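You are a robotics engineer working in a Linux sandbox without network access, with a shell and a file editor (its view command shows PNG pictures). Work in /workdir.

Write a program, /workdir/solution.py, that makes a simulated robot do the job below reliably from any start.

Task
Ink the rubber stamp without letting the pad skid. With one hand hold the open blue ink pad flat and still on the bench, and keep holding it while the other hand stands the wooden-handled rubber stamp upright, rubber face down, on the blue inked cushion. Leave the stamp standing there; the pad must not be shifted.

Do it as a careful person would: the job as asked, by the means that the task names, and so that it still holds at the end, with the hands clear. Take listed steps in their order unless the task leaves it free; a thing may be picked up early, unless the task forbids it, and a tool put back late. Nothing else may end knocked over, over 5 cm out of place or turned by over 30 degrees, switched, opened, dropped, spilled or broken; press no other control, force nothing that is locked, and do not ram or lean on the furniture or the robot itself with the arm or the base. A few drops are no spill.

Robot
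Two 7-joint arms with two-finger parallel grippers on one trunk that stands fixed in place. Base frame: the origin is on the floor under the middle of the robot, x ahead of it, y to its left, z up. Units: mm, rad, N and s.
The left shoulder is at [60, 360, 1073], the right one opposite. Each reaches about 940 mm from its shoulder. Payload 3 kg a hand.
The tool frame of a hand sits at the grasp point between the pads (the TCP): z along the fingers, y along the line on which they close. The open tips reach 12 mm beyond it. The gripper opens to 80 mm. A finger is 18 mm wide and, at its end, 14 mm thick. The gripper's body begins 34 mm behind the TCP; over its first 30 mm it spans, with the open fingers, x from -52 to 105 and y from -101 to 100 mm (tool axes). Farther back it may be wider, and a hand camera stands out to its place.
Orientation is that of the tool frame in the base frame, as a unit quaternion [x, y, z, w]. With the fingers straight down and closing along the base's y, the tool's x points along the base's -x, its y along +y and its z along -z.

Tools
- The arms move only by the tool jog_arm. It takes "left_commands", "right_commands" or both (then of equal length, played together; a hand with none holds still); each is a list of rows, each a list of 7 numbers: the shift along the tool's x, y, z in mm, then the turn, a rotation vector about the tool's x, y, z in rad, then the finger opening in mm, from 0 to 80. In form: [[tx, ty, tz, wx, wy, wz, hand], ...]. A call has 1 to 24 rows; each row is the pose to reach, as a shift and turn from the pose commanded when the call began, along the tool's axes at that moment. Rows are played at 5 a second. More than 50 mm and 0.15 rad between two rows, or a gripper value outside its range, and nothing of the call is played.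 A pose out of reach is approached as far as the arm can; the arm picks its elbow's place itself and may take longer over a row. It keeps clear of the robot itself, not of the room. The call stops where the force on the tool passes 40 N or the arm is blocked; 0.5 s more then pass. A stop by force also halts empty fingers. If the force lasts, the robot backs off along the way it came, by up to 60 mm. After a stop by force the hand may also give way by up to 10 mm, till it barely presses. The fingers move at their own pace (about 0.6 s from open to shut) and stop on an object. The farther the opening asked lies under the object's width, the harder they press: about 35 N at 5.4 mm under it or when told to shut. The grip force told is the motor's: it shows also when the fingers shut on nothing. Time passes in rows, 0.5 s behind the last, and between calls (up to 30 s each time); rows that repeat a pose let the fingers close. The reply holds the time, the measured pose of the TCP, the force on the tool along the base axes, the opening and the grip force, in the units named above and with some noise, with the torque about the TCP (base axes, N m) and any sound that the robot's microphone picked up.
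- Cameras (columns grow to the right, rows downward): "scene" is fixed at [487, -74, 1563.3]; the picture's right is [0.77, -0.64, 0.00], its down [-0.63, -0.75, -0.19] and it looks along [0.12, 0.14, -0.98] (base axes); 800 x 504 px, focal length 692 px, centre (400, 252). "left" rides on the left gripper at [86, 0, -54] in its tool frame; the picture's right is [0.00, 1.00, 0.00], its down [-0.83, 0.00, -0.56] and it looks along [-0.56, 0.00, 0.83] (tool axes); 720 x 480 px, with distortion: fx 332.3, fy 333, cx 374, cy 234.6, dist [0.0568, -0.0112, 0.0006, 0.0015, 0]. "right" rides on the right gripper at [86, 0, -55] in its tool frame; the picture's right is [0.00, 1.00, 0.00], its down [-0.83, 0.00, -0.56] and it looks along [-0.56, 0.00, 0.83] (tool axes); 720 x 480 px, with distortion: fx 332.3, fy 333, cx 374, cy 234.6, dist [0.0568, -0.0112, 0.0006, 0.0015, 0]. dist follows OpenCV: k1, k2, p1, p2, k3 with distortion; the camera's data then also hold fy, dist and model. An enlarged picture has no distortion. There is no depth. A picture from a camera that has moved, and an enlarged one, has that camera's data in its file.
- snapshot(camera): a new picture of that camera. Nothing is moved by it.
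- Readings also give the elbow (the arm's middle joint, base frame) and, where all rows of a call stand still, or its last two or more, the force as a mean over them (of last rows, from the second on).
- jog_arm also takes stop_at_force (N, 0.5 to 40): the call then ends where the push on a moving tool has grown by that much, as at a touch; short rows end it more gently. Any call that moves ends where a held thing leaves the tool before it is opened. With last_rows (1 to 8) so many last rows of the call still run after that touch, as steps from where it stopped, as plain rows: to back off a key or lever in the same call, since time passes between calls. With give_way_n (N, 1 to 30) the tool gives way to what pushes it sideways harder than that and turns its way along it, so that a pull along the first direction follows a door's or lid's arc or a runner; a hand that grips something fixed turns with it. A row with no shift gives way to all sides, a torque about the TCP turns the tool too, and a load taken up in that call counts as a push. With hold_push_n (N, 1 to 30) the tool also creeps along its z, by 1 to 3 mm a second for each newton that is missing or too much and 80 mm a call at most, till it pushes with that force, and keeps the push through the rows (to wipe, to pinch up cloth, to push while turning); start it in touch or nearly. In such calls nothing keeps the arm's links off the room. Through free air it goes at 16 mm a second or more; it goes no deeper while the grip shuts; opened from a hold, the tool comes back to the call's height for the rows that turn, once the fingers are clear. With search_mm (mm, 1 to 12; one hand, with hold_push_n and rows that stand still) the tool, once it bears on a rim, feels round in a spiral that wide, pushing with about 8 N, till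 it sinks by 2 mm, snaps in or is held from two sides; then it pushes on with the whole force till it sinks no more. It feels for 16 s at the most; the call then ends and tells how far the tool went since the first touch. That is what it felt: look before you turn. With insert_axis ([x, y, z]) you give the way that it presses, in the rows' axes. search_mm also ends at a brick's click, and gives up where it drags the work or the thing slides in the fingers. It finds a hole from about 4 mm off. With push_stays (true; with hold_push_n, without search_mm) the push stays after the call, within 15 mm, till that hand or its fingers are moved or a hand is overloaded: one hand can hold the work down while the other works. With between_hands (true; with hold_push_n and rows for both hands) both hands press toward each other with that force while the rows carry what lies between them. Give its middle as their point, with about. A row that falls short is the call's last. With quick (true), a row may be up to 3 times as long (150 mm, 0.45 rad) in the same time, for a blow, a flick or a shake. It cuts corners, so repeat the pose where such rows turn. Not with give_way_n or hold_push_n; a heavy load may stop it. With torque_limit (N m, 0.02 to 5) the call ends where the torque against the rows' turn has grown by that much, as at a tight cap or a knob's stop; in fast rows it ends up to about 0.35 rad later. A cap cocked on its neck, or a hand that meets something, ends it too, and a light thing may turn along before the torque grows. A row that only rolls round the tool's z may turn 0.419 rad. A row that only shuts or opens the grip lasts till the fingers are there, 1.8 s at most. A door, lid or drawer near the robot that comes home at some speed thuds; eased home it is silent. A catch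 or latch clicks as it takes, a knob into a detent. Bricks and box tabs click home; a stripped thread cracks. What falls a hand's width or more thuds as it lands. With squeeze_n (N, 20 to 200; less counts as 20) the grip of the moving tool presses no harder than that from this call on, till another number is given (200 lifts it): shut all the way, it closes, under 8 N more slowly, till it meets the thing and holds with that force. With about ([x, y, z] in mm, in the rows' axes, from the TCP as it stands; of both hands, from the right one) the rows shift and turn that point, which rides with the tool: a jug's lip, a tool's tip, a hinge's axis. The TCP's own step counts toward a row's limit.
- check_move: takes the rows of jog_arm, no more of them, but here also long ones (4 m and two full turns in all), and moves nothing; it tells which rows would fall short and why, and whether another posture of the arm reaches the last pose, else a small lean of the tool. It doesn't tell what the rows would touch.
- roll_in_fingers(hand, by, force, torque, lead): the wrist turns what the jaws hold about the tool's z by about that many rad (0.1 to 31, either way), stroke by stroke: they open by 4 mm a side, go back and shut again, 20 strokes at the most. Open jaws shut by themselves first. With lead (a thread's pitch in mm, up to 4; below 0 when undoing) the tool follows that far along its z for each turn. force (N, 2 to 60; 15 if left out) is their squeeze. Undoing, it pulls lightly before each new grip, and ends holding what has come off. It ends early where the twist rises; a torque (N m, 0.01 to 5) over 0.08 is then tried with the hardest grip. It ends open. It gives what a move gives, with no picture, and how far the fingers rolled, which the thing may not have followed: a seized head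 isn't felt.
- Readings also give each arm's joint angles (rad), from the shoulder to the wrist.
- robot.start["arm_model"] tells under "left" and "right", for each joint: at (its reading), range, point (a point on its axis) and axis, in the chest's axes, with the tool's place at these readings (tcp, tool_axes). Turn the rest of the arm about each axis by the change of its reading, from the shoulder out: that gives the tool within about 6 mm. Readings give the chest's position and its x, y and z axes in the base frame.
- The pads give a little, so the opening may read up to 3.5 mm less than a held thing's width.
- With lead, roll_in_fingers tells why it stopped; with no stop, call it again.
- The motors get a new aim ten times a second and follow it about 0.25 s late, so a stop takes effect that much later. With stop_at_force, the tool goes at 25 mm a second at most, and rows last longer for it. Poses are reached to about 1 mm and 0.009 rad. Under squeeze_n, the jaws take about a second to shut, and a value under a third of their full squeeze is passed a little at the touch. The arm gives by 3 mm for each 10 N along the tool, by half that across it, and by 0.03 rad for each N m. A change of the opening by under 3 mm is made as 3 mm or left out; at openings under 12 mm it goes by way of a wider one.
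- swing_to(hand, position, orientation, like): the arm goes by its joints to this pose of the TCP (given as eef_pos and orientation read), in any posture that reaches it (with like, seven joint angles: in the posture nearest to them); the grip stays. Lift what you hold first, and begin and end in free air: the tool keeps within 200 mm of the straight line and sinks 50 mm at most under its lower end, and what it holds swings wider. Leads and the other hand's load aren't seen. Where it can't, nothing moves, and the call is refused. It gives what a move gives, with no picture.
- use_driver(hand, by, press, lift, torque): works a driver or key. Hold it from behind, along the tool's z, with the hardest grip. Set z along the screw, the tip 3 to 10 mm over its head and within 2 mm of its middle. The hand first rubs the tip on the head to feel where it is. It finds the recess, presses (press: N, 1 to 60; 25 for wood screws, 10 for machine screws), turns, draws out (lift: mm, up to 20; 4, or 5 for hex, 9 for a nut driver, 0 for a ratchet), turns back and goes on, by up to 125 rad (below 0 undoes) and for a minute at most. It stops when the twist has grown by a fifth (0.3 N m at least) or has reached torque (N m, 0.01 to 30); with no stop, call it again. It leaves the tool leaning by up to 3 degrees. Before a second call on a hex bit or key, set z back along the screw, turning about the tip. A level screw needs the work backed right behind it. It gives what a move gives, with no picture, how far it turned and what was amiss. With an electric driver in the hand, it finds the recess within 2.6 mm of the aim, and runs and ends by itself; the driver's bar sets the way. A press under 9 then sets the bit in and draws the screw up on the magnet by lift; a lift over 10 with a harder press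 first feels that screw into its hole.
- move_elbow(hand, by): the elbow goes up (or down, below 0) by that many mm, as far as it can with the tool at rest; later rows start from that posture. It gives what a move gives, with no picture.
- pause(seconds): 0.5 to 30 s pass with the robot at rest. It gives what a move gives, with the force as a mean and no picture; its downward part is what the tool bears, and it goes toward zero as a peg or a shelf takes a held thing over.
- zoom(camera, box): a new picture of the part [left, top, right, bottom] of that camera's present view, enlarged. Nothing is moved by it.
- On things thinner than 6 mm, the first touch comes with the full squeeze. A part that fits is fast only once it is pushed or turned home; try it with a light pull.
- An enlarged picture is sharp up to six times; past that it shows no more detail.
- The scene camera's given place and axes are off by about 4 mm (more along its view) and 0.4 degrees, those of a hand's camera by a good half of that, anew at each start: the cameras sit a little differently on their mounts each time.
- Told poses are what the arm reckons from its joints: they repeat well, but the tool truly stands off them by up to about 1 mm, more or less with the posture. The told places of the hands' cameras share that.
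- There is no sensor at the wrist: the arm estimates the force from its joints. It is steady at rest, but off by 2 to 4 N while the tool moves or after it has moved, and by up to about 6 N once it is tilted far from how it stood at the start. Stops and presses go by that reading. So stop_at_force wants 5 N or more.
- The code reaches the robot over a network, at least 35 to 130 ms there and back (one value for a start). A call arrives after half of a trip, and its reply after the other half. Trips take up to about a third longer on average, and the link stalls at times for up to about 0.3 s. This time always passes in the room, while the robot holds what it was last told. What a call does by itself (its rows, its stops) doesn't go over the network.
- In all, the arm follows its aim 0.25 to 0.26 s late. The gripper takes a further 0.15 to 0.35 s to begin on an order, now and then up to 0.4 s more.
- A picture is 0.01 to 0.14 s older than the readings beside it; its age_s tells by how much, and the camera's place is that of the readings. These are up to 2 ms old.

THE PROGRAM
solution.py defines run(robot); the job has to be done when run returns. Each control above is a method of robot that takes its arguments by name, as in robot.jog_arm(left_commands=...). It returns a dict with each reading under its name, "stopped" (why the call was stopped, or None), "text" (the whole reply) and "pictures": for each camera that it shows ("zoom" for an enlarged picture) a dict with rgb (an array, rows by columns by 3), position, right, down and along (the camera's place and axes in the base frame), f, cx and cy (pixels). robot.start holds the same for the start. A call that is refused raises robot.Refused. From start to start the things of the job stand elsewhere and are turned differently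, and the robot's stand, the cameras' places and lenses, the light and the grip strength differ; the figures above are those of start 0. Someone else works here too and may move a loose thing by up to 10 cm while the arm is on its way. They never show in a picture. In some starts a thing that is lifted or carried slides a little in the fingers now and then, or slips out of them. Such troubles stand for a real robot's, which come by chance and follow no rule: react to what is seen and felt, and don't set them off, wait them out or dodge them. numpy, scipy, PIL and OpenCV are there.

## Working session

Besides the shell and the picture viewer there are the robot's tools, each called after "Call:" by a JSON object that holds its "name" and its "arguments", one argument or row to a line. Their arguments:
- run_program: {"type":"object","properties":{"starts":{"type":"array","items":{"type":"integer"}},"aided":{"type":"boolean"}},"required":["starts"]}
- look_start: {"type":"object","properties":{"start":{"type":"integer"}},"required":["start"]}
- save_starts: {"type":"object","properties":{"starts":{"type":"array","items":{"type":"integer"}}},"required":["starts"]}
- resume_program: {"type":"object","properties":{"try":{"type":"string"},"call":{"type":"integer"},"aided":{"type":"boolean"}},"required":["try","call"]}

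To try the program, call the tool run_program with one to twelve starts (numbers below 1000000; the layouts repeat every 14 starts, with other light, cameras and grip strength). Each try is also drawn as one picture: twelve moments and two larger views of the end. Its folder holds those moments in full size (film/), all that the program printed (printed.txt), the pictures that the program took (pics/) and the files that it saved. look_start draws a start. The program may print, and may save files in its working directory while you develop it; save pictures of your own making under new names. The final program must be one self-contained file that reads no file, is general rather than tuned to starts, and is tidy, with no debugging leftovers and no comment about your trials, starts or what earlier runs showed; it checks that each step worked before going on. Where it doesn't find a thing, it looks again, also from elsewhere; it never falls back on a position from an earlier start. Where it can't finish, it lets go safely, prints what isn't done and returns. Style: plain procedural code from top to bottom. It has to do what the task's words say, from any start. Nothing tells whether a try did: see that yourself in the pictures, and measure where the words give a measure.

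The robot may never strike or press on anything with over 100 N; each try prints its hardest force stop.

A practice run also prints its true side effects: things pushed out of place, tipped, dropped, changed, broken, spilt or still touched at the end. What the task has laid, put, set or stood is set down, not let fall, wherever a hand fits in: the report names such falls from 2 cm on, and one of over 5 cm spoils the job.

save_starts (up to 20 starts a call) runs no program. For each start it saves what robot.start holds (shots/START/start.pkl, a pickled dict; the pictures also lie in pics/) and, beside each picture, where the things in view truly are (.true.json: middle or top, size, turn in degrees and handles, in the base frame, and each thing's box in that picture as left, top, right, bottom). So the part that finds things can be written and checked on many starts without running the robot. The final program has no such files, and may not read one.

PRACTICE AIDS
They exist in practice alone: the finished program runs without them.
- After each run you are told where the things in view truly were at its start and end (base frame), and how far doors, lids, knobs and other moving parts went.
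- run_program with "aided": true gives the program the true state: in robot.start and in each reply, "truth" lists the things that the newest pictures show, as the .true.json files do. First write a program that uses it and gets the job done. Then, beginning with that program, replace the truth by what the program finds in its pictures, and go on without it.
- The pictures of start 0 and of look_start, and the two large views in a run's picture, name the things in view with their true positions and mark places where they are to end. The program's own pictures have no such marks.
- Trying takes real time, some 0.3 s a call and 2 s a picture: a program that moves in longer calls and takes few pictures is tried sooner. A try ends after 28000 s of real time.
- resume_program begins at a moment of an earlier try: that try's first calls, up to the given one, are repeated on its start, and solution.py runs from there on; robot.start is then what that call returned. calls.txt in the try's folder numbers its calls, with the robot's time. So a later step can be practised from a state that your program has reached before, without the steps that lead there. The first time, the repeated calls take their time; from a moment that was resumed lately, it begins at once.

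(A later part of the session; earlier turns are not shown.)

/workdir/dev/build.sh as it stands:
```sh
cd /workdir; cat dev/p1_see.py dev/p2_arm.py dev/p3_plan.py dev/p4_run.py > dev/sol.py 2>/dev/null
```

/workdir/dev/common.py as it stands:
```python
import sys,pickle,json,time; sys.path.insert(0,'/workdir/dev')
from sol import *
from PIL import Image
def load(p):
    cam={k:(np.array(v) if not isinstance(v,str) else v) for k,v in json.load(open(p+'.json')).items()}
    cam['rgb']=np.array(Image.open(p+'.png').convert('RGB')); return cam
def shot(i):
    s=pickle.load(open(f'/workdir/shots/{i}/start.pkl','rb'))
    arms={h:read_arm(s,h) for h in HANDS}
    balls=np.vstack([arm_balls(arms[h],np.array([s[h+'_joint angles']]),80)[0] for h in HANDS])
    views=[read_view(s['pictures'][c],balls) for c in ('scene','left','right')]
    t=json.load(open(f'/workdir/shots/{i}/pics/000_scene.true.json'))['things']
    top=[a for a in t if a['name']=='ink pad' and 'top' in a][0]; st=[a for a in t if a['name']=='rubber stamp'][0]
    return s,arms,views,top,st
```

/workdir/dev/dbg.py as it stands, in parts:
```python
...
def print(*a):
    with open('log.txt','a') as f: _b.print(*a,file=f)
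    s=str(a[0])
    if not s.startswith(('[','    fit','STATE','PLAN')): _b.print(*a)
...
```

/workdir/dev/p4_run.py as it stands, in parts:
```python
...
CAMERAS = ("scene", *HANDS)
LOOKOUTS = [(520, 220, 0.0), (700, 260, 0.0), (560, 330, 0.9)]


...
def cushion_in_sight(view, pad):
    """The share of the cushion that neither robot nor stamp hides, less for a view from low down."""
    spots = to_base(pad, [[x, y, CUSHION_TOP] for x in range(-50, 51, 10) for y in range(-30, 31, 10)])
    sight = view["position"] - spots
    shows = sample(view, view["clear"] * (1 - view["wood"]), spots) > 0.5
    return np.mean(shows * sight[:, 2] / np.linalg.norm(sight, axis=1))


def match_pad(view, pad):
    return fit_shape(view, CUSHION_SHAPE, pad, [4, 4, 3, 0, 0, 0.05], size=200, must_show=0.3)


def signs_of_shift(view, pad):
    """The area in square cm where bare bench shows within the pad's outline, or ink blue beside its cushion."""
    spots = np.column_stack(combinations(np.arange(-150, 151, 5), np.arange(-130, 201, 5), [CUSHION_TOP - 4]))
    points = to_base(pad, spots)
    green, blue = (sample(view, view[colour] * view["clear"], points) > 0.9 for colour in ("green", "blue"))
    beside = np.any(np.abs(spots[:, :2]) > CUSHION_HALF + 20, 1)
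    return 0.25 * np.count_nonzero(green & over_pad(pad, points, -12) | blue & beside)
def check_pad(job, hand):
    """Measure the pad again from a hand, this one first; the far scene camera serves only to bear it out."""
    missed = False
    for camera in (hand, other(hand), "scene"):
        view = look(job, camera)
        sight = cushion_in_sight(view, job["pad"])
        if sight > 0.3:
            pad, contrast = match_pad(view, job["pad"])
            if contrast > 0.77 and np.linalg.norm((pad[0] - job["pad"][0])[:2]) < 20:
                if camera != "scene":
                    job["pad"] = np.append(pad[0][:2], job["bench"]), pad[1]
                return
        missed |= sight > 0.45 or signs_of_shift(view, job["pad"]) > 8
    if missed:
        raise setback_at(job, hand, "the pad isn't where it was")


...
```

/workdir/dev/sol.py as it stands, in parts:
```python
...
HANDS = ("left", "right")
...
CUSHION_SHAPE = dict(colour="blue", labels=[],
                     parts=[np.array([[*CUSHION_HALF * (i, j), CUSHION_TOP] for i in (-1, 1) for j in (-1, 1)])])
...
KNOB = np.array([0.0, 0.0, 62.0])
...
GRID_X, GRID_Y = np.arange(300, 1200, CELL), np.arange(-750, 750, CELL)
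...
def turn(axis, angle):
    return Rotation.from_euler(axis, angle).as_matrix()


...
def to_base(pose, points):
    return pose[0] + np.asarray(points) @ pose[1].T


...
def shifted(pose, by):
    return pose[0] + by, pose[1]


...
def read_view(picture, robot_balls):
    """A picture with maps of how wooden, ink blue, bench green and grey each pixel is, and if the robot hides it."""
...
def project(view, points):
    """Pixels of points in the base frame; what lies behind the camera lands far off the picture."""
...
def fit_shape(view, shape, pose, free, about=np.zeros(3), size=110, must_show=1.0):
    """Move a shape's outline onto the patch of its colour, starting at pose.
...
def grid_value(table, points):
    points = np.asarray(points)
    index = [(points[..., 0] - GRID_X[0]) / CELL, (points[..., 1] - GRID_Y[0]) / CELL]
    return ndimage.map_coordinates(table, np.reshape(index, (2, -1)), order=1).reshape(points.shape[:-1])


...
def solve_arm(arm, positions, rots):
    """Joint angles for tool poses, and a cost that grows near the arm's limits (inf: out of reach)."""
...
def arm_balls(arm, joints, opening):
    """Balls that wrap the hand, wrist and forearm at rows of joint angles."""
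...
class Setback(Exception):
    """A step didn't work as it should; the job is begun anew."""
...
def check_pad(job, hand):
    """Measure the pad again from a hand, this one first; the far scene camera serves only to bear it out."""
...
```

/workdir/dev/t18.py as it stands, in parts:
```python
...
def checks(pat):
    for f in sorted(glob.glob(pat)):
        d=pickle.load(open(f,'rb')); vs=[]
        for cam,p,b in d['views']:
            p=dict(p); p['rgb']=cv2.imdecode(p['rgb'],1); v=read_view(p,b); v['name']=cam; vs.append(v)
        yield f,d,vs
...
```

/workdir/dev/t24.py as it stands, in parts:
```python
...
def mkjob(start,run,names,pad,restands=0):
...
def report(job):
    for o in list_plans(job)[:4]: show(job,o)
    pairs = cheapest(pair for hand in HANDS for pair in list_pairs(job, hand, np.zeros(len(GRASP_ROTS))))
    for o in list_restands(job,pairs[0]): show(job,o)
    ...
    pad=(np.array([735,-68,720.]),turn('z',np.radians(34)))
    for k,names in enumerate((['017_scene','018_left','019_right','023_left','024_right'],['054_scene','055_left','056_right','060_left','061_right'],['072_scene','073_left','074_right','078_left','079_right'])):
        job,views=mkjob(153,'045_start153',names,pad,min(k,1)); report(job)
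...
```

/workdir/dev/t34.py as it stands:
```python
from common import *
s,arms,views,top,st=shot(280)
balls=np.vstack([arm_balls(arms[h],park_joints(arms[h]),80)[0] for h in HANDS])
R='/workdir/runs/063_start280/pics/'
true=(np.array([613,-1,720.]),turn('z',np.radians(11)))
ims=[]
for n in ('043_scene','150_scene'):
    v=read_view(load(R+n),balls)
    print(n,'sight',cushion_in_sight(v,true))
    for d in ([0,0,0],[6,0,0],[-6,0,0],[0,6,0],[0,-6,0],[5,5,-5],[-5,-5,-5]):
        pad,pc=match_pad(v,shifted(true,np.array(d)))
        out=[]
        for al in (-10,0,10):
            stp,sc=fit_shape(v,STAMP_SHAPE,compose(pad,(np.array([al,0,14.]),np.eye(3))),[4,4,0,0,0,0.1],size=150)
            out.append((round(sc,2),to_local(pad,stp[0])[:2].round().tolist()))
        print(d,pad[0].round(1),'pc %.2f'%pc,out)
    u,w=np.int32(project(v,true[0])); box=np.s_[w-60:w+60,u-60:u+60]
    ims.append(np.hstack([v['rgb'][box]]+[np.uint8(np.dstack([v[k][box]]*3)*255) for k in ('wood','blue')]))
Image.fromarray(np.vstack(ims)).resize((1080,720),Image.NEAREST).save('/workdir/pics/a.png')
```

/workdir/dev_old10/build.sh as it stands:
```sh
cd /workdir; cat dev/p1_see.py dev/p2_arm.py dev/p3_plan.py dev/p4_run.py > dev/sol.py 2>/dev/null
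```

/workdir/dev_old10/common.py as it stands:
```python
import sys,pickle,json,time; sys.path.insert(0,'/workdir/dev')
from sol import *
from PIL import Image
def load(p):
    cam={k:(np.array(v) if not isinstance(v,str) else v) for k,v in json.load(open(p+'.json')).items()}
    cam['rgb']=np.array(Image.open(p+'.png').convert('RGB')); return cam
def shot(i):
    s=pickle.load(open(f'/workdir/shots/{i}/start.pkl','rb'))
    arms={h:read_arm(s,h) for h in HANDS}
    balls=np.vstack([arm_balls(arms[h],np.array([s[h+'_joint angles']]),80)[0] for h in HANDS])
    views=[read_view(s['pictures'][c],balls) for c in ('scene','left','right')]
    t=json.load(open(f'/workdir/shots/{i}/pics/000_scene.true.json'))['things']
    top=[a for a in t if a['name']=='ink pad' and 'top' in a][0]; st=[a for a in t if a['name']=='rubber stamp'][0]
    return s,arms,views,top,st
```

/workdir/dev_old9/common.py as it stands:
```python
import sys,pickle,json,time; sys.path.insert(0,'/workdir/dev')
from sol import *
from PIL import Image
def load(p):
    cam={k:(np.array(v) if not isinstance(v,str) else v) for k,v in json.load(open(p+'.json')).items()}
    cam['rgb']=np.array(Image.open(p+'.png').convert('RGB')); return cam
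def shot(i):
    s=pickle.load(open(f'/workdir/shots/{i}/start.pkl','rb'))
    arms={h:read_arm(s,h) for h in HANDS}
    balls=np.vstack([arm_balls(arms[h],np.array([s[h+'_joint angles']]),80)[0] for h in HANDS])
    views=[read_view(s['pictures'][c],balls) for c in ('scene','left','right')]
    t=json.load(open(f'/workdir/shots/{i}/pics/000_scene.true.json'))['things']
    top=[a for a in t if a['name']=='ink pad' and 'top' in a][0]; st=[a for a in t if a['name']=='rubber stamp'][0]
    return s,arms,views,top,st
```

View /workdir/pics/a.png

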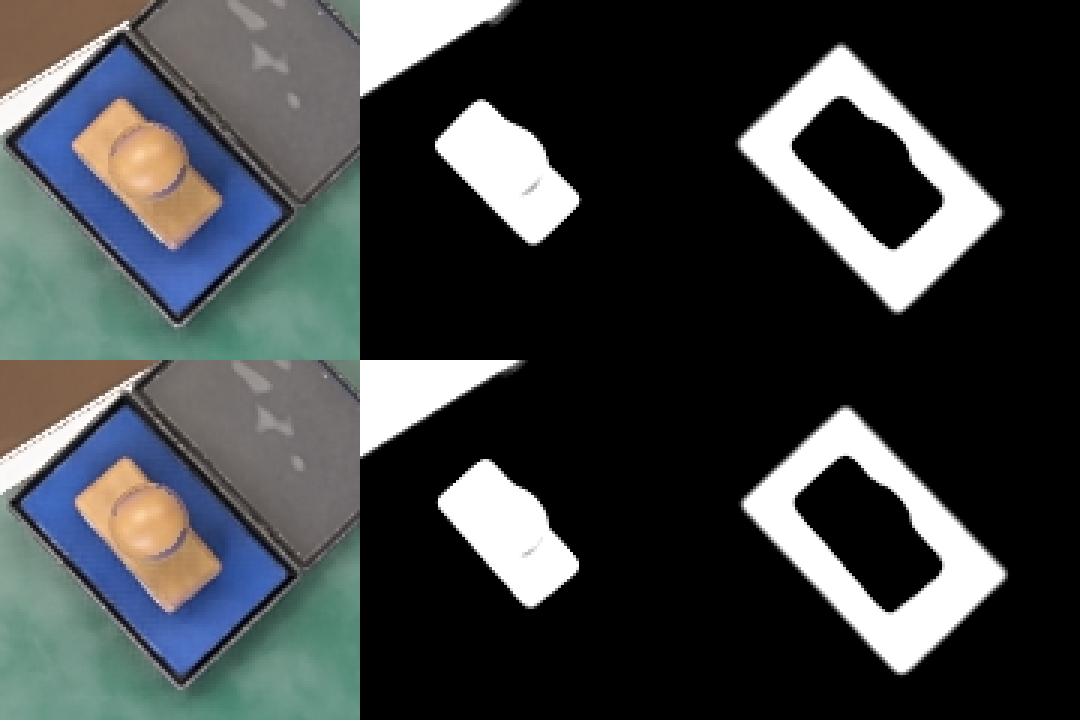

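```bash
cd /workdir && for f in $(ls -d runs/04[4-9]*/log.txt runs/05*/log.txt 2>/dev/null | tail -22); do n=$(grep -n "hold_push_n" $f | tail -1 | cut -d: -f1); [ -z "$n" ] && continue; echo "== $f $(grep '^PLAN [lr][ei][fg]' $f | tail -1 | sed 's/.*hold/hold/' | cut -c1-44)"; awk -v n=$n 'NR>=n-2 && NR<=n' $f | grep '^\[' | sed 's/ w[0-9].*//' | cut -c1-80; awk -v n=$n 'NR>n' $f | grep -o "other \[[^]]*\] F\[[^]]*\]" | sed -n '1p;$p'; done 2>&1 | head -130; cat dev/t23.py
```

```text
== runs/050_start132/log.txt hold [-4. 24.  0.] [ 0. 91. 18.] goal [ 0.  
[98] 309.4 l n2 [628.0 -52.4 760.9] F[-2.8 1.1 0.6]
[99] 312.2 l n14 [627.6 -52.0 738.9] F[-1.3 0.3 3.0]
[100] 314.4 l n8 [628.0 -52.4 738.8] F[-2.4 1.2 8.1]
other [627.9, -52.5, 738.8] F[-1.8, 0.0, 8.0]
other [628.1, -52.7, 738.8] F[-1.3, 0.7, 8.7]
== runs/050_start133/log.txt hold [57. 24. -0.] [38. 87. 18.] goal [ 0.  
[87] 280.2 r n3 [741.5 -7.3 762.0] F[0.5 0.6 -1.8]
[88] 283.1 r n14 [741.7 -7.3 739.5] F[1.1 1.6 -1.4]
[89] 285.2 r n8 [743.0 -7.1 739.3] F[-2.4 0.9 8.4]
other [743.4, -7.0, 739.3] F[-0.8, 1.7, 7.8]
other [744.0, -7.0, 739.2] F[0.9, 1.4, 7.7]
== runs/050_start134/log.txt hold [-38.  24.   0.] [-2. 90. 18.] goal [-1
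[31] 100.1 l n2 [814.9 38.1 759.8] F[0.9 0.6 -2.2]
[32] 102.6 l n14 [815.0 38.6 739.5] F[1.5 1.3 0.1]
[33] 104.8 l n8 [816.3 38.3 739.2] F[-0.3 1.6 7.7]
other [816.7, 38.0, 739.2] F[0.4, 2.1, 7.3]
other [817.3, 37.8, 739.2] F[1.6, 1.5, 8.3]
== runs/050_start135/log.txt hold [47. 24.  0.] [-35.  90.  18.] goal [ 0
[75] 247.2 r n3 [692.9 -64.8 755.7] F[2.1 0.6 0.7]
[76] 249.8 r n14 [693.5 -65.2 738.9] F[2.0 0.2 1.1]
[77] 252.0 r n8 [693.7 -65.1 738.7] F[1.8 0.8 7.7]
other [693.8, -65.2, 738.7] F[1.6, 1.4, 8.3]
other [694.0, -65.3, 738.7] F[3.5, -1.1, 6.7]
== runs/050_start136/log.txt hold [-108.   24.    0.] [-38.  87.  18.] go
[64] 186.6 l n2 [783.3 214.5 758.0] F[0.4 0.0 1.8]
[65] 189.3 l n14 [783.9 214.7 738.6] F[0.9 -1.3 2.4]
[66] 191.4 l n8 [784.2 214.7 738.4] F[0.1 -1.4 8.6]
other [784.4, 214.7, 738.4] F[1.1, -2.3, 7.1]
other [784.4, 215.3, 738.4] F[0.8, -1.7, 7.5]
== runs/050_start137/log.txt hold [29. 15.  0.] [-34.  89.  17.] goal [ 0
[79] 257.2 r n14 [607.0 -165.4 738.0] F[-1.0 0.8 1.3]
[80] 258.6 r n14 [607.0 -165.4 738.0] F[-1.2 0.6 1.3]
[81] 260.8 r n8 [607.4 -165.1 737.8] F[-2.1 -1.3 9.3]
other [607.5, -165.0, 737.8] F[-1.7, 2.3, 8.8]
other [607.6, -165.0, 737.7] F[-0.5, 0.0, 8.3]
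== runs/050_start153/log.txt hold [-49.  24.   0.] [-35.  90.  18.] goal 
[42] 148.6 l n14 [709.4 -75.0 738.7] F[0.9 -1.8 1.2]
[43] 150.2 l n14 [709.5 -74.9 738.7] F[1.5 -2.4 0.9]
[44] 152.4 l n8 [709.9 -75.1 738.5] F[-0.8 -1.6 9.5]
other [709.9, -75.2, 738.5] F[-0.3, -2.1, 8.3]
other [710.2, -75.2, 738.5] F[1.2, -1.1, 7.9]
== runs/051_start126/log.txt hold [-49.  15.   0.] [-2. 89. 17.] goal [ 0
[44] 143.3 l n14 [595.3 79.5 738.8] F[0.7 1.4 0.7]
[45] 144.5 l n14 [595.4 79.5 738.8] F[0.9 1.1 0.2]
[46] 146.7 l n8 [595.8 79.3 738.6] F[-0.7 2.0 8.4]
other [596.3, 79.2, 738.4] F[-0.4, 1.4, 8.1]
other [596.7, 79.1, 738.4] F[0.7, 1.9, 7.7]
== runs/051_start128/log.txt hold [113.  24.   0.] [37. 88. 18.] goal [-1
[76] 251.8 r n3 [776.9 -104.2 757.1] F[2.0 0.5 1.3]
[77] 254.3 r n14 [777.3 -104.1 739.8] F[1.3 0.3 0.7]
[78] 256.5 r n8 [777.5 -103.8 739.6] F[1.9 0.7 6.5]
other [777.6, -103.7, 739.6] F[1.4, 1.1, 8.3]
other [777.6, -103.6, 739.6] F[1.2, 0.4, 8.4]
== runs/051_start129/log.txt hold [-94.  24.   0.] [-37.  88.  18.] goal 
[66] 217.1 l n14 [738.9 -63.4 738.8] F[-0.2 1.1 0.8]
[67] 218.5 l n14 [739.5 -63.3 738.9] F[0.1 0.9 1.1]
[68] 220.7 l n8 [739.6 -63.7 738.8] F[-2.0 1.8 8.8]
other [739.8, -63.8, 738.8] F[-0.8, 0.8, 8.0]
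other [740.3, -63.9, 738.7] F[-1.1, 0.3, 7.7]
== runs/051_start132/log.txt hold [56. 24.  0.] [-37.  88.  18.] goal [ 0
[75] 245.5 r n2 [626.2 -86.2 759.6] F[-1.7 0.7 0.3]
[76] 248.2 r n14 [626.2 -86.4 739.1] F[-2.8 -0.3 0.0]
[77] 250.3 r n8 [626.5 -86.2 738.9] F[-3.4 0.1 8.3]
other [626.6, -86.3, 738.9] F[-2.7, 0.7, 7.8]
other [627.0, -86.4, 738.9] F[-3.2, -0.4, 8.6]
== runs/051_start133/log.txt hold [57. 24. -0.] [38. 87. 18.] goal [ 0.  
[81] 283.5 r n2 [742.2 -7.1 762.8] F[0.9 1.2 -1.2]
[82] 286.4 r n14 [743.3 -6.9 739.6] F[0.8 0.1 -1.0]
[83] 288.6 r n8 [744.1 -6.6 739.4] F[-0.4 0.0 8.0]
other [744.3, -6.5, 739.4] F[0.4, 0.5, 8.0]
other [744.1, -6.6, 739.4] F[1.4, 0.0, 8.1]
== runs/051_start135/log.txt hold [47. 24.  0.] [-35.  90.  18.] goal [ 0
[63] 202.6 r n14 [693.3 -64.3 739.0] F[3.6 0.3 1.4]
[64] 204.1 r n14 [693.3 -64.3 739.0] F[3.1 0.5 1.2]
[65] 206.3 r n8 [693.7 -64.1 738.8] F[1.5 0.4 8.1]
other [693.7, -64.3, 738.7] F[2.4, 0.8, 7.8]
other [693.9, -64.6, 738.7] F[2.8, 2.0, 7.6]
== runs/051_start136/log.txt hold [ 77. -40.   0.] [-40.  88.  18.] goal 
[75] 241.4 l n2 [762.6 150.1 758.5] F[0.8 -0.3 3.0]
[76] 243.9 l n14 [762.2 149.7 738.9] F[0.2 -0.2 2.2]
[77] 246.0 l n8 [762.7 149.6 738.7] F[-1.0 -0.3 7.8]
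other [763.0, 149.7, 738.7] F[-0.7, 0.4, 8.6]
other [763.0, 149.8, 738.7] F[1.3, -1.0, 7.0]
== runs/051_start137/log.txt hold [57. 24.  0.] [-36.  89.  18.] goal [10
[98] 302.1 r n14 [629.4 -227.5 738.6] F[-0.9 0.0 0.9]
[99] 303.5 r n14 [629.3 -227.4 738.7] F[-0.9 -0.4 0.4]
[100] 305.7 r n8 [629.5 -227.5 738.5] F[-0.8 0.7 8.2]
other [629.5, -227.6, 738.5] F[-0.8, 0.3, 8.0]
other [630.0, -227.9, 738.5] F[0.4, 0.3, 7.3]
== runs/051_start138/log.txt hold [-64.  24.   0.] [37. 88. 18.] goal [-1
[63] 201.9 l n2 [741.3 -33.9 756.6] F[-0.4 0.8 3.2]
[64] 204.6 l n14 [741.2 -34.8 738.3] F[-0.6 0.1 2.9]
[65] 206.8 l n8 [742.0 -34.8 738.4] F[-0.6 0.1 7.1]
other [742.4, -34.9, 738.4] F[-1.6, 0.2, 8.4]
other [742.4, -34.6, 738.4] F[-1.3, 0.7, 8.7]
== runs/051_start139/log.txt hold [-40.  15.   0.] [32. 89. 17.] goal [ 0
[71] 241.5 l n2 [710.0 25.9 756.6] F[0.3 0.5 2.8]
[72] 244.1 l n14 [710.1 25.6 738.4] F[1.2 0.2 2.0]
[73] 246.3 l n8 [710.9 25.2 738.3] F[0.0 1.1 7.6]
other [711.1, 25.1, 738.4] F[1.2, 0.2, 7.1]
other [711.1, 24.8, 738.3] F[1.3, 1.3, 8.9]
== runs/051_start153/log.txt hold [-26.  15.   0.] [-2. 89. 17.] goal [ 0
[67] 235.5 l n14 [686.6 5.0 738.8] F[-0.7 0.0 1.0]
[68] 236.9 l n14 [686.7 4.9 738.8] F[1.2 -1.8 0.9]
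[69] 239.1 l n8 [687.1 4.8 738.5] F[0.0 -0.8 8.0]
other [687.3, 4.6, 738.5] F[0.4, -1.5, 8.0]
other [687.0, 4.5, 738.5] F[0.8, -1.5, 7.6]
== runs/058_start194/log.txt hold [-56.  28.  12.] [ 49. 107.  23.] goal 
[60] 528.0 l n2 [816.2 -56.3 762.8] F[1.0 -1.2 -1.1]
[61] 530.5 l n14 [816.1 -56.1 743.3] F[0.9 -2.6 1.6]
[62] 532.7 l n8 [816.9 -56.3 743.3] F[1.8 -3.0 7.1]
other [816.9, -56.3, 743.2] F[1.3, -3.2, 7.6]
other [816.9, -56.2, 743.2] F[1.2, -2.0, 7.3]
from common import *
import glob,os,re
def shift(run):
    pics=sorted(glob.glob(run+'/pics/*_scene.png'))
    a,b=load(pics[0][:-4]),load(pics[-1][:-4])
    far=np.array([[0,0,-5000,1.]])
    va,vb=read_view(a,far),read_view(b,far)
    pa=find_pad(va,None); 
    if pa is None: return None
    pa=find_pad(va,(np.append(pa[0][:2],720.),pa[1]))
    # rectify both to the pad plane
    xs,ys=np.arange(-75,75,.5),np.arange(-55,130,.5)
    P=np.stack(np.meshgrid(xs,ys,[6.],indexing='ij'),-1)[:,:,0]
    def rect(v):
        return np.dstack([np.nan_to_num(sample(v,v['rgb'][...,c].astype(np.float32),to_base(pa,P))) for c in range(3)])
    A,B=rect(va),rect(vb)
    m=np.ones(A.shape[:2],np.uint8)
    m&=~ndimage.binary_dilation(np.nan_to_num(sample(vb,vb['wood'],to_base(pa,P)))>.3,iterations=20)
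    m&=~ndimage.binary_dilation(np.nan_to_num(sample(va,va['wood'],to_base(pa,P)))>.3,iterations=20)
    m&=(np.abs(P[...,0])<62)&(P[...,1]>-43)&(P[...,1]<115)
    f=lambda I:cv2.GaussianBlur(np.float32(I[...,1]),(0,0),1.5)
    try: cc,W=cv2.findTransformECC(f(A),f(B),np.eye(2,3,dtype=np.float32),cv2.MOTION_EUCLIDEAN,(3,200,1e-6),m,1)
    except cv2.error: return None
    def d(x,y):
        p=np.array([(y+55)*2,(x+75)*2,1]); q=W@p-p[:2]; return (q[::-1]/2).astype(float).round(1)
    return round(cc,2),'cushion',d(0,0),'lid',d(0,72),'mid %.1f'%np.linalg.norm(d(0,36)),'turn %.1f'%np.degrees(np.arctan2(W[1,0],W[0,0]))
for run in sorted(sum((glob.glob('/workdir/runs/'+p+'_start*') for p in sys.argv[1:]),[])):
    print(os.path.basename(run),shift(run),'| MOVED' if "pad isn't where" in open(run+'/printed.txt').read() else '')
```

```bash
cd /workdir && python - <<'E'
p='dev/p4_run.py'; s=open(p).read()
a='''def match_pad(view, pad):
    return fit_shape(view, CUSHION_SHAPE, pad, [4, 4, 3, 0, 0, 0.05], size=200, must_show=0.3)
'''
b='''def match_pad(view, pad):
    """Fit the cushion, starting where it should be or, since the cameras disagree a little, beside that place."""
    matches = []
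    for x, y in ((0, 0), (12, 0), (-12, 0), (0, 12), (0, -12)):
        matches.append(fit_shape(view, CUSHION_SHAPE, shifted(pad, [x, y, 0]), [4, 4, 3, 0, 0, 0.05],
                                 size=200, must_show=0.3))
        if matches[-1][1] > PAD_MATCH:
            break
    return max(matches, key=lambda match: match[1])
'''
assert a in s; s=s.replace(a,b)
a='if contrast > 0.77 and'; assert a in s; s=s.replace(a,'if contrast > PAD_MATCH and')
a='''LOOKOUTS = [(520, 220, 0.0), (700, 260, 0.0), (560, 330, 0.9)]
'''
assert a in s; s=s.replace(a,a+'PAD_MATCH = 0.77\n')
open(p,'w').write(s)
E
sh dev/build.sh; cd dev; cat >> common.py <<'E'
def tool_of(cam):
    R=np.array([cam['right'],cam['down'],cam['along']]).T@np.array([[0,1,0],[-.829,0,-.559],[-.559,0,.829]])
    R=Rotation.from_matrix(R).as_matrix(); return cam['position']-R@[86,0,-55],R
def balls_of(arms,cams,openings):
    return np.vstack([arm_balls(arms[h],solve_arm(arms[h],*(a[None] for a in tool_of(c)))[0],o)[0] for h,c,o in zip(HANDS,cams,openings)])
E
cat > t35.py <<'E'
from common import *
s,arms,views,top,st=shot(280)
R='/workdir/runs/063_start280/pics/'
l,r,sc=load(R+'082_left'),load(R+'081_right'),load(R+'083_scene')
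balls=balls_of(arms,(l,r),(0,30))
true=(np.array([614,-1,720.]),turn('z',np.radians(11)))
ims=[]
for name,c in (('right',r),('left',l),('scene',sc)):
    v=read_view(c,balls)
    for d in ([0,0,0],[-8,-12,0],[4,4,0]):
        p=shifted(true,np.array(d)); t=time.time(); m=match_pad(v,p); t=time.time()-t
        print(name,d,'sight %.2f'%cushion_in_sight(v,p),'signs',signs_of_shift(v,p),(m[0][0]-true[0]).round(1),'c %.2f'%m[1],'%.1fs'%t)
    im=v['rgb'].copy(); im[v['clear']<.5]//=2
    cv2.polylines(im,[np.int32(project(v,to_base(true,CUSHION_SHAPE['parts'][0][[0,1,3,2]])))],True,(255,0,255),1)
    ims.append(np.vstack([cv2.resize(im,(480,320)),cv2.resize(np.uint8(np.dstack([v['wood'],v['green']*.5,v['blue']])*255),(480,320))]))
Image.fromarray(np.hstack(ims)).save('/workdir/pics/a.png')
E
python t35.py; python t34.py
```

```text
right [0, 0, 0] sight 0.37 signs 2.25 [ 0.9  3.4 -9. ] c 0.72 1.7s
right [-8, -12, 0] sight 0.41 signs 1.75 [ 0.7  2.6 -8.1] c 0.72 1.5s
right [4, 4, 0] sight 0.40 signs 4.75 [ 0.8  3.4 -8.9] c 0.72 2.7s
left [0, 0, 0] sight 0.02 signs 0.0 [  7.  -20.3  -0.9] c 0.52 1.7s
left [-8, -12, 0] sight 0.03 signs 0.0 [  8.9 -29.8  -2.2] c 0.55 1.3s
left [4, 4, 0] sight 0.02 signs 0.0 [  6.8 -18.1  -0.8] c 0.50 1.2s
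scene [0, 0, 0] sight 0.14 signs 0.0 [-8.8 -4.   3.8] c 0.87 0.3s
scene [-8, -12, 0] sight 0.06 signs 0.0 [-8.6 -9.7 -0.2] c 0.88 0.2s
scene [4, 4, 0] sight 0.15 signs 4.25 [-9.3 -4.5  3.7] c 0.88 0.3s
043_scene sight 0.7619995627367558
[0, 0, 0] [604.8 -13.1 719.8] pc 0.88 [(0.93, [-2.0, 0.0]), (0.93, [-1.0, -0.0]), (0.93, [-1.0, 0.0])]
[6, 0, 0] [605.4 -13.3 722.9] pc 0.88 [(0.93, [-2.0, 0.0]), (0.93, [-2.0, -0.0]), (0.93, [-1.0, 0.0])]
[-6, 0, 0] [604.9 -13.2 719.4] pc 0.88 [(0.94, [-1.0, 0.0]), (0.94, [-1.0, 0.0]), (0.94, [-1.0, 0.0])]
[0, 6, 0] [605.1 -13.1 720.1] pc 0.88 [(0.93, [-2.0, 0.0]), (0.93, [-2.0, 0.0]), (0.93, [-1.0, -0.0])]
[0, -6, 0] [605.1 -13.1 720.1] pc 0.88 [(0.93, [-2.0, 0.0]), (0.93, [-2.0, 0.0]), (0.93, [-1.0, -0.0])]
[5, 5, -5] [604.8 -13.1 715.4] pc 0.88 [(0.94, [-2.0, 0.0]), (0.94, [-1.0, 0.0]), (0.94, [-1.0, 0.0])]
[-5, -5, -5] [604.6 -13.  715. ] pc 0.88 [(0.94, [-2.0, 0.0]), (0.94, [-2.0, -0.0]), (0.94, [-1.0, 0.0])]
150_scene sight 0.7619995627367558
[0, 0, 0] [606.6 -12.2 719.3] pc 0.88 [(0.93, [-3.0, -0.0]), (0.93, [-3.0, -0.0]), (0.93, [-3.0, -0.0])]
[6, 0, 0] [606.5 -12.1 719.9] pc 0.88 [(0.93, [-3.0, -1.0]), (0.93, [-3.0, -1.0]), (0.93, [-2.0, -1.0])]
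[-6, 0, 0] [606.4 -12.  719.4] pc 0.88 [(0.93, [-2.0, -1.0]), (0.93, [-2.0, -1.0]), (0.93, [-2.0, -1.0])]
[0, 6, 0] [606.9 -12.4 723.5] pc 0.87 [(0.93, [-2.0, -0.0]), (0.93, [-3.0, -0.0]), (0.93, [-3.0, -0.0])]
[0, -6, 0] [606.9 -12.4 723.5] pc 0.87 [(0.93, [-2.0, -0.0]), (0.93, [-3.0, -0.0]), (0.93, [-3.0, -0.0])]
[5, 5, -5] [606.3 -12.1 715.8] pc 0.88 [(0.94, [-3.0, -1.0]), (0.94, [-3.0, -0.0]), (0.94, [-3.0, -0.0])]
[-5, -5, -5] [606.2 -12.  715.6] pc 0.88 [(0.94, [-3.0, -1.0]), (0.93, [-3.0, -1.0]), (0.93, [-2.0, -0.0])]
```

```bash
cd /workdir && ls runs/*/chk*.pkl | wc -l; grep -l chk dev/t*.py; for f in $(grep -l chk dev/t*.py); do echo "--- $f"; cat $f; done | head -90
```

```text
61
dev/t18.py
--- dev/t18.py
from common import *
import glob
def checks(pat):
    for f in sorted(glob.glob(pat)):
        d=pickle.load(open(f,'rb')); vs=[]
        for cam,p,b in d['views']:
            p=dict(p); p['rgb']=cv2.imdecode(p['rgb'],1); v=read_view(p,b); v['name']=cam; vs.append(v)
        yield f,d,vs
X,Y=combinations(np.arange(-150,151,6.),np.arange(-130,201,6.))
def stats(view,pad):
    P=to_base(pad,np.column_stack([X,Y,np.full(len(X),8.)]))
    ins=over_pad(pad,P,-12); out=~np.all(np.abs(np.column_stack([X,Y]))<CUSHION_HALF+20,1)
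    S=lambda im,P:np.nan_to_num(sample(view,im,P))
    g=(S(view['green']*view['clear'],P[ins])>0.9).sum()*.36
    b=(S(view['blue']*view['clear'],P[out]+6*UP)>0.9).sum()*.36
    vis=(S(view['clear']*(1-view['wood']),P[ins])>0.9).sum()*.36
    return g,b,vis
if __name__=='__main__':
    rng=np.random.default_rng(0)
    for f,d,vs in checks('/workdir/runs/027*/chk*.pkl'):
        pad=d['pad']; top=d['truth'][1]; err=np.linalg.norm(pad[0][:2]-top['top'][:2]) if top else np.nan
        line=f"{f[23:26]} {f[-6:-4]} {d['caller'][:4]} err {err:3.0f} "
        for v in vs: line+='| %.2f g%3.0f b%3.0f v%3.0f '%(cushion_in_sight(v,pad),*stats(v,pad))
        res=[]
        for k in range(24):
            a=k*np.pi/12; q=(pad[0]+rng.uniform(35,100)*np.array([np.cos(a),np.sin(a),0]),pad[1])
            st=np.array([stats(v,q) for v in vs]); res.append([st[:,0].max(),st[:,1].max(),(st[:,0]+st[:,1]).max()])
        print(line,'| moved min g,b,sum',np.min(res,0).round(),np.sort(np.array(res)[:,2])[:3].round())
```

```bash
cd /workdir/dev && cat > t36.py <<'E'
import os
os.environ['OMP_NUM_THREADS']=os.environ['OPENBLAS_NUM_THREADS']='1'
from t18 import *
import sol
cv2.setNumThreads(1)
new=sol.match_pad
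def old(view,pad): return fit_shape(view, CUSHION_SHAPE, pad, [4, 4, 3, 0, 0, 0.05], size=200, must_show=0.3)
sol.setback_at=lambda job,hand,reason: Setback(reason)
def outcome(vs,pad,m):
    sol.match_pad=m; by=dict(zip(('left','right','scene'),vs)); sol.look=lambda job,c: by[c]
    job=dict(pad=pad,bench=pad[0][2])
    try: sol.check_pad(job,'left')
    except Setback: return 'A',None
    return 'ok',job['pad']
rng=np.random.default_rng(0); part=int(sys.argv[1])
for k,(f,d,vs) in enumerate(checks('/workdir/runs/*/chk*.pkl')):
    if k%2!=part: continue
    pad=d['pad']; line=f"{f[14:-4]} {d['caller'][:5]} "
    for dist in (0,10,35,55,55,80):
        a=rng.uniform(0,7); q=shifted(pad,dist*np.array([np.cos(a),np.sin(a),0])); line+=f'| {dist}:'
        for m in (old,new):
            o,p=outcome(vs,q,m); line+=' '+(o if p is None else 'e%.0f'%np.linalg.norm(p[0]-pad[0]))
    print(line,flush=True)
E
(python t36.py 1 > /tmp/b1.txt 2>&1 &) ; timeout 560 python t36.py 0 > /tmp/b0.txt 2>&1; sleep 10; sort /tmp/b0.txt /tmp/b1.txt
```

```text
027_start112/chk01 hold_ | 0: e3 e3| 10: e1 e1| 35: A A| 55: A A| 55: A A| 80: A A
027_start112/chk02 hold_ | 0: e7 e7| 10: e4 e4| 35: A A| 55: A A| 55: A A| 80: A A
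027_start112/chk03 hold_ | 0: e6 e6| 10: e6 e6| 35: A A| 55: A A| 55: A A| 80: A A
027_start112/chk04 stand | 0: e1 e1| 10: e1 e1| 35: A A| 55: A A| 55: A A| 80: A A
027_start112/chk05 stand | 0: e1 e1| 10: e1 e1| 35: A A| 55: A A| 55: A A| 80: A A
027_start113/chk01 hold_ | 0: e11 e11| 10: e11 e11| 35: A A| 55: A A| 55: A A| 80: A A
027_start113/chk02 hold_ | 0: e3 e3| 10: e1 e1| 35: A A| 55: A A| 55: A A| 80: A A
027_start113/chk03 hold_ | 0: e3 e3| 10: e3 e3| 35: A A| 55: A A| 55: A A| 80: A A
027_start113/chk04 stand | 0: e1 e1| 10: e1 e1| 35: A A| 55: A A| 55: A A| 80: A A
027_start113/chk05 stand | 0: e2 e2| 10: e2 e2| 35: e35 e35| 55: A A| 55: A A| 80: A A
027_start114/chk01 hold_ | 0: e5 e5| 10: e4 e4| 35: A A| 55: A A| 55: A A| 80: A A
027_start114/chk02 hold_ | 0: e2 e2| 10: e4 e4| 35: A A| 55: A A| 55: A A| 80: A A
027_start114/chk03 hold_ | 0: e0 e0| 10: e0 e0| 35: A A| 55: A A| 55: A A| 80: A A
027_start114/chk04 stand | 0: e0 e0| 10: e10 e10| 35: A A| 55: A A| 55: A A| 80: A A
027_start114/chk05 stand | 0: e3 e3| 10: e3 e3| 35: A A| 55: A A| 55: A A| 80: A A
027_start115/chk01 hold_ | 0: e5 e5| 10: e5 e5| 35: A A| 55: A A| 55: A A| 80: A A
027_start115/chk02 hold_ | 0: e5 e5| 10: e4 e4| 35: A A| 55: A A| 55: A A| 80: A A
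027_start115/chk03 hold_ | 0: e0 e0| 10: e2 e2| 35: A A| 55: A A| 55: A A| 80: A A
027_start115/chk04 stand | 0: e0 e0| 10: e10 e10| 35: A A| 55: A A| 55: A A| 80: A A
027_start115/chk05 stand | 0: e5 e5| 10: e4 e4| 35: A A| 55: A A| 55: A A| 80: A A
027_start116/chk01 hold_ | 0: e2 e2| 10: e2 e2| 35: A A| 55: A A| 55: A A| 80: A A
027_start116/chk02 hold_ | 0: e3 e3| 10: e2 e2| 35: A A| 55: A A| 55: A A| 80: A A
027_start116/chk03 hold_ | 0: e0 e0| 10: e1 e1| 35: A A| 55: A A| 55: A A| 80: A A
027_start116/chk04 stand | 0: e1 e1| 10: e4 e4| 35: A A| 55: A A| 55: A A| 80: A A
027_start116/chk05 stand | 0: e1 e1| 10: e1 e1| 35: A A| 55: A A| 55: A A| 80: A A
027_start117/chk01 hold_ | 0: e2 e2| 10: e0 e0| 35: A A| 55: A A| 55: A A| 80: A A
027_start117/chk02 hold_ | 0: e7 e7| 10: e7 e7| 35: A A| 55: A A| 55: A A| 80: A A
027_start117/chk03 hold_ | 0: e1 e1| 10: e2 e2| 35: A A| 55: A A| 55: A A| 80: A A
027_start117/chk04 stand | 0: e3 e3| 10: e4 e4| 35: A A| 55: A A| 55: A A| 80: A A
027_start117/chk05 stand | 0: e8 e8| 10: e10 e8| 35: A A| 55: A A| 55: A A| 80: A A
027_start118/chk01 hold_ | 0: e2 e2| 10: e1 e1| 35: A A| 55: A A| 55: A A| 80: A A
027_start118/chk02 hold_ | 0: A A| 10: A A| 35: A A| 55: A A| 55: A A| 80: A A
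027_start118/chk03 hold_ | 0: e6 e6| 10: e7 e7| 35: A A| 55: A A| 55: A A| 80: A A
027_start118/chk04 hold_ | 0: e4 e4| 10: e7 e7| 35: A A| 55: A A| 55: A A| 80: A A
027_start118/chk05 hold_ | 0: e0 e0| 10: e4 e4| 35: A A| 55: A A| 55: A A| 80: A A
027_start118/chk06 stand | 0: e0 e0| 10: e4 e4| 35: A A| 55: A A| 55: A A| 80: A A
027_start118/chk07 stand | 0: e4 e4| 10: e4 e4| 35: A A| 55: A A| 55: A A| 80: A A
027_start119/chk01 hold_ | 0: e8 e8| 10: e7 e7| 35: e26 e26| 55: A A| 55: A A| 80: A A
027_start119/chk02 hold_ | 0: A A| 10: A A| 35: A A| 55: A A| 55: A A| 80: A A
027_start120/chk01 hold_ | 0: e5 e5| 10: e5 e5| 35: A A| 55: A A| 55: A A| 80: A A
027_start120/chk02 hold_ | 0: A A| 10: A A| 35: A A| 55: A A| 55: e71 e71| 80: e71 e71
027_start120/chk03 hold_ | 0: e6 e6| 10: e6 e6| 35: A A| 55: A A| 55: A A| 80: A A
027_start120/chk04 hold_ | 0: e5 e5| 10: e3 e3| 35: A A| 55: A A| 55: A A| 80: A A
027_start120/chk05 hold_ | 0: e0 e0| 10: e2 e2| 35: A A| 55: A A| 55: A A| 80: A A
027_start120/chk06 stand | 0: e0 e0| 10: e10 e10| 35: A A| 55: A A| 55: A A| 80: A A
027_start120/chk07 stand | 0: e1 e1| 10: e1 e1| 35: A A| 55: A A| 55: A A| 80: A A
027_start121/chk01 hold_ | 0: e8 e8| 10: e8 e8| 35: A A| 55: A A| 55: A A| 80: A A
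027_start121/chk02 hold_ | 0: e5 e5| 10: e2 e2| 35: A A| 55: A A| 55: A A| 80: A A
027_start121/chk03 hold_ | 0: e0 e0| 10: e10 e10| 35: A A| 55: A A| 55: A A| 80: A A
027_start121/chk04 stand | 0: e0 e0| 10: e10 e10| 35: A A| 55: A A| 55: A A| 80: A A
027_start121/chk05 stand | 0: e6 e6| 10: e7 e7| 35: A A| 55: A A| 55: A A| 80: A A
027_start122/chk01 hold_ | 0: e8 e8| 10: e9 e9| 35: A A| 55: A A| 55: A A| 80: A A
027_start122/chk02 hold_ | 0: e5 e5| 10: e3 e3| 35: A A| 55: A A| 55: A A| 80: A A
027_start122/chk03 hold_ | 0: e0 e0| 10: e10 e10| 35: e17 e17| 55: A A| 55: A A| 80: A A
027_start122/chk04 stand | 0: e0 e0| 10: e10 e10| 35: A A| 55: A A| 55: A A| 80: A A
027_start122/chk05 stand | 0: e3 e3| 10: e3 e3| 35: A A| 55: A A| 55: A A| 80: A A
027_start123/chk01 hold_ | 0: e4 e4| 10: e3 e3| 35: A A| 55: A A| 55: A A| 80: A A
027_start123/chk02 hold_ | 0: e4 e4| 10: e1 e1| 35: A A| 55: A A| 55: A A| 80: A A
027_start123/chk03 hold_ | 0: e0 e0| 10: e10 e10| 35: A A| 55: A A| 55: A A| 80: A A
027_start123/chk04 stand | 0: e0 e0| 10: e10 e10| 35: A A| 55: A A| 55: A A| 80: A A
027_start123/chk05 stand | 0: e11 e11| 10: e12 e12| 35: A A| 55: A A| 55: A A| 80: A A
```

```bash
cd /workdir/dev && cat > t37.py <<'E'
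from t24 import *
pad=(np.array([828,-78,720.]),turn('z',np.radians(86)))
for k,names in enumerate((['037_scene','038_left','039_right','043_left','044_right'],['072_scene','073_left','074_right','077_left','078_right'],['099_scene','100_left','101_right','104_left','105_right'])):
    job,views=mkjob(264,'062_start264',names,pad,min(k,1))
    print('inside at knob',grid_value(job['inside'],to_base(job['stamp'],KNOB)),'edge x',GRID_X[np.argmax(job['inside'][:,160]>0)]); report(job)
E
python t37.py
```

```text
survey True stamp [720.  92. 736.] knob [755.  41. 736.]
inside at knob 194.5924971525858 edge x 565.0
left False 100 pick [-236.  -25.    0.] room 20 at [806. 108. 784.  26.] | goal [660. 150. 736.] [-176.  -25.    0.] lying 1 room 29 at [806. 108. 830.  26.]
right False 106 pick [131. -24.  -4.] room 30 at [795. 112. 789.  26.] | goal [660. 150. 736.] [131. -24.  -4.] lying 1 room 42 at [795. 112. 835.  26.]
left False 108 pick [-236.  -25.    0.] room 20 at [806. 108. 784.  26.] | goal [690. 180. 736.] [  4. -25.   0.] lying 1 room 29 at [806. 108. 830.  26.]
right False 113 pick [131. -24.  -4.] room 30 at [795. 112. 789.  26.] | goal [660. 150. 736.] [191. -24.  -4.] lying 1 room 42 at [795. 112. 835.  26.]
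left False 135 pick [-229.  -24.   -4.] room 30 at [795. 112. 789.  26.] | goal [660. 150. 736.] [-169.  -24.   -4.] lying 1 room 42 at [795. 112. 835.  26.]
left False 144 pick [-229.  -24.   -4.] room 30 at [795. 112. 789.  26.] | goal [690. 180. 736.] [ 11. -24.  -4.] lying 1 room 42 at [795. 112. 835.  26.]
right False 165 pick [124.  -0. -10.] room 5 at [810.  83. 803.  26.] | goal [690. 180. 736.] [ 94.  -0. -10.] lying 1 room 35 at [810.  83. 849.  26.]
right False 169 pick [124.  -0. -10.] room 5 at [810.  83. 803.  26.] | goal [690. 180. 736.] [ 49.  -0. -10.] lying 1 room 35 at [810.  83. 849.  26.]
right False 253 pick [118.  21.  -4.] room -4 at [830.  61. 792.  26.] | goal [660. 120. 720.] [135. -68. -20.] stand 1 room 22 at [830.  61. 839.  26.]
right False 254 pick [136.  19. -12.] room -0 at [816.  76. 803.  26.] | goal [660. 120. 720.] [165. -68.  20.] stand 1 room 32 at [816.  76. 849.  26.]
left False 276 pick [-231.    9.  -10.] room 3 at [812.  80. 803.  26.] | goal [660. 120. 720.] [-120.  -80.   20.] stand 1 room 23 at [810.  79. 832.  24.]
right False 281 pick [129.   9. -10.] room 3 at [812.  80. 803.  26.] | goal [720. 150. 720.] [195. -80.  20.] stand 0 room 34 at [812.  80. 849.  26.]
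right False 302 pick [122.  10.  -5.] room -7 at [822.  75. 796.  26.] | goal [660. 120. 720.] [135. -80. -20.] stand 1 room 24 at [822.  75. 842.  26.]
left False 335 pick [-238.   10.   -5.] room -7 at [822.  75. 796.  26.] | goal [690. 150. 720.] [ 60. -80. -20.] stand 1 room 22 at [844.  41. 831.  24.]
left False 344 pick [-236.   10.    0.] room -10 at [825.  80. 800.  26.] | goal [690. 150. 720.] [ 75. -80.   0.] stand 1 room 14 at [847.  55. 830.  24.]
survey True stamp [658. 154. 736.] knob [695. 105. 736.]
inside at knob 135.1036346993051 edge x 565.0
right True 357 pick [-67. -43.  -1.] room 22 at [803.  75. 814.  19.] 
right False 97 pick [121.  21.  -4.] room 55 at [774. 119. 820.  26.] | goal [660.  60. 720.] [135. -68. -20.] stand 1 room 70 at [769. 129. 839.  26.]
left False 121 pick [-233.   22.    0.] room 58 at [776. 132. 815.  26.] | goal [660.  60. 720.] [-135.  -68.    0.] stand 1 room 29 at [788.  76. 808.  24.]
right False 131 pick [127.  22.   0.] room 59 at [776. 132. 815.  26.] | goal [660.  60. 720.] [150. -68.   0.] stand 1 room 74 at [769. 140. 833.  26.]
right False 133 pick [127.  10.   0.] room 75 at [763. 148. 800.  26.] | goal [660.  60. 720.] [150. -80.   0.] stand 1 room 82 at [756.  25. 830.  24.]
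right False 142 pick [-67. -43.  -1.] room 22 at [803.  75. 814.  19.] | goal [750.  60. 720.] [-15.  45.  20.] stand 0 room 43 at [782. 105. 822.  26.]
left False 142 pick [-233.   10.    0.] room 75 at [763. 148. 800.  26.] | goal [660.  60. 720.] [-135.  -80.    0.] stand 1 room 44 at [781.  77. 830.  24.]
right False 144 pick [125.  10.  -5.] room 75 at [761. 141. 807.  26.] | goal [660.  60. 720.] [135. -80. -20.] stand 1 room 85 at [760. 143. 842.  26.]
left False 148 pick [-239.   21.   -4.] room 55 at [774. 119. 820.  26.] | goal [660.  60. 720.] [-150.  -68.  -20.] stand 1 room 36 at [783.  72. 809.  24.]
right False 65 pick [121.  21.  -4.] room 55 at [774. 119. 820.  26.] | goal [780. 150. 736.] [46. 21. -4.] lying 1 room 38 at [792.  76. 839.  26.]
right False 65 pick [121.  21.  -4.] room 55 at [774. 119. 820.  26.] | goal [780. 150. 736.] [46. 21. -4.] lying 1 room 38 at [792.  76. 839.  26.]
right False 86 pick [127.  10.   0.] room 75 at [763. 148. 800.  26.] | goal [660. 270. 736.] [52. 10.  0.] lying 1 room 82 at [756.  25. 830.  24.]
right False 88 pick [127.  10.   0.] room 75 at [763. 148. 800.  26.] | goal [660. 270. 736.] [52. 10.  0.] lying 1 room 82 at [756.  25. 830.  24.]
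left False 90 pick [-233.    0.    0.] room 77 at [756. 157. 801.  26.] | goal [690. 270. 736.] [-98.   0.   0.] lying 1 room 44 at [787. 242. 847.  24.]
left False 90 pick [-233.   10.    0.] room 75 at [763. 148. 800.  26.] | goal [690. 270. 736.] [-98.  10.   0.] lying 1 room 32 at [797. 245. 830.  24.]
left False 93 pick [-233.   22.    0.] room 58 at [776. 132. 815.  26.] | goal [690. 270. 736.] [-98.  22.   0.] lying 1 room 22 at [804. 247. 808.  24.]
left False 97 pick [-233.  -25.    0.] room 84 at [743. 174. 784.  26.] | goal [690. 270. 736.] [-98. -25.   0.] lying 1 room 50 at [774. 295. 830.  26.]
survey True stamp [632.  67. 736.] knob [576.  94. 736.]
inside at knob 15.814562336423919 edge x 565.0
right True 329 pick [140. -43.  -1.] room 224 at [601. 178. 778.  26.] 
left False 67 pick [-26.  22.   0.] room 226 at [598.  96. 803.  17.] | goal [690. 120. 720.] [-105.  -68.    0.] stand 1 room 60 at [772. 118. 833.  26.]
right False 69 pick [154. -40.  -0.] room 216 at [606.  80. 848.  24.] | goal [690.  60. 720.] [90. 50.  0.] stand 0.5 room 78 at [763.  38. 852.  26.]
right False 76 pick [-26.  22.   0.] room 226 at [598.  96. 803.  17.] | goal [690.  60. 720.] [-75. -68.   0.] stand 1 room 59 at [781.  31. 832.  26.]
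right False 81 pick [154. -45.  -0.] room 225 at [597.  84. 851.  24.] | goal [690.  90. 720.] [105.  45.   0.] stand 0.5 room 57 at [778.  72. 851.  26.]
left False 82 pick [-26.  10.   0.] room 213 at [610.  90. 797.  17.] | goal [660. 150. 720.] [-105.  -80.    0.] stand 1 room 93 at [723.  77. 820.  26.]
left False 87 pick [-20.  21.   4.] room 227 at [597.  94. 803.  17.] | goal [690.  90. 720.] [-90. -68.  20.] stand 1 room 65 at [766. 110. 839.  26.]
right False 89 pick [169. -43.   1.] room 220 at [603.  89. 850.  24.] | goal [690. 120. 720.] [135.  45. -20.] stand 1 room 76 at [758.  25. 813.  24.]
right False 94 pick [-20.  21.   4.] room 227 at [597.  94. 803.  17.] | goal [690.  60. 720.] [-60. -68.  20.] stand 1 room 70 at [775.  25. 841.  26.]
left False 15 pick [-26.   0.   0.] room 204 at [619.  86. 791.  17.] | goal [720. 120. 736.] [-26.   0.   0.] lying 1 room 124 at [703. 217. 836.  26.]
left False 16 pick [-26.  10.   0.] room 213 at [610.  90. 797.  17.] | goal [720. 120. 736.] [-26.  10.   0.] lying 1 room 132 at [694. 221. 836.  26.]
left False 16 pick [-26.   0.   0.] room 204 at [619.  86. 791.  17.] | goal [720. 120. 736.] [-11.   0.   0.] lying 1 room 133 at [699. 113. 837.  17.]
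right False 17 pick [-26.   0.   0.] room 204 at [619.  86. 791.  17.] | goal [720. 120. 736.] [4. 0. 0.] lying 1 room 130 at [702. 108. 837.  17.]
left False 17 pick [-26.  10.   0.] room 213 at [610.  90. 797.  17.] | goal [720. 120. 736.] [-11.  10.   0.] lying 1 room 145 at [689. 115. 844.  17.]
right False 17 pick [-26.   0.   0.] room 204 at [619.  86. 791.  17.] | goal [720. 120. 736.] [4. 0. 0.] lying 1 room 130 at [702. 108. 837.  17.]
right False 18 pick [-26.  10.   0.] room 213 at [610.  90. 797.  17.] | goal [720. 120. 736.] [-11.  10.   0.] lying 1 room 145 at [689. 115. 844.  17.]
right False 18 pick [-26.  10.   0.] room 213 at [610.  90. 797.  17.] | goal [720. 120. 736.] [-11.  10.   0.] lying 1 room 145 at [689. 115. 844.  17.]
```

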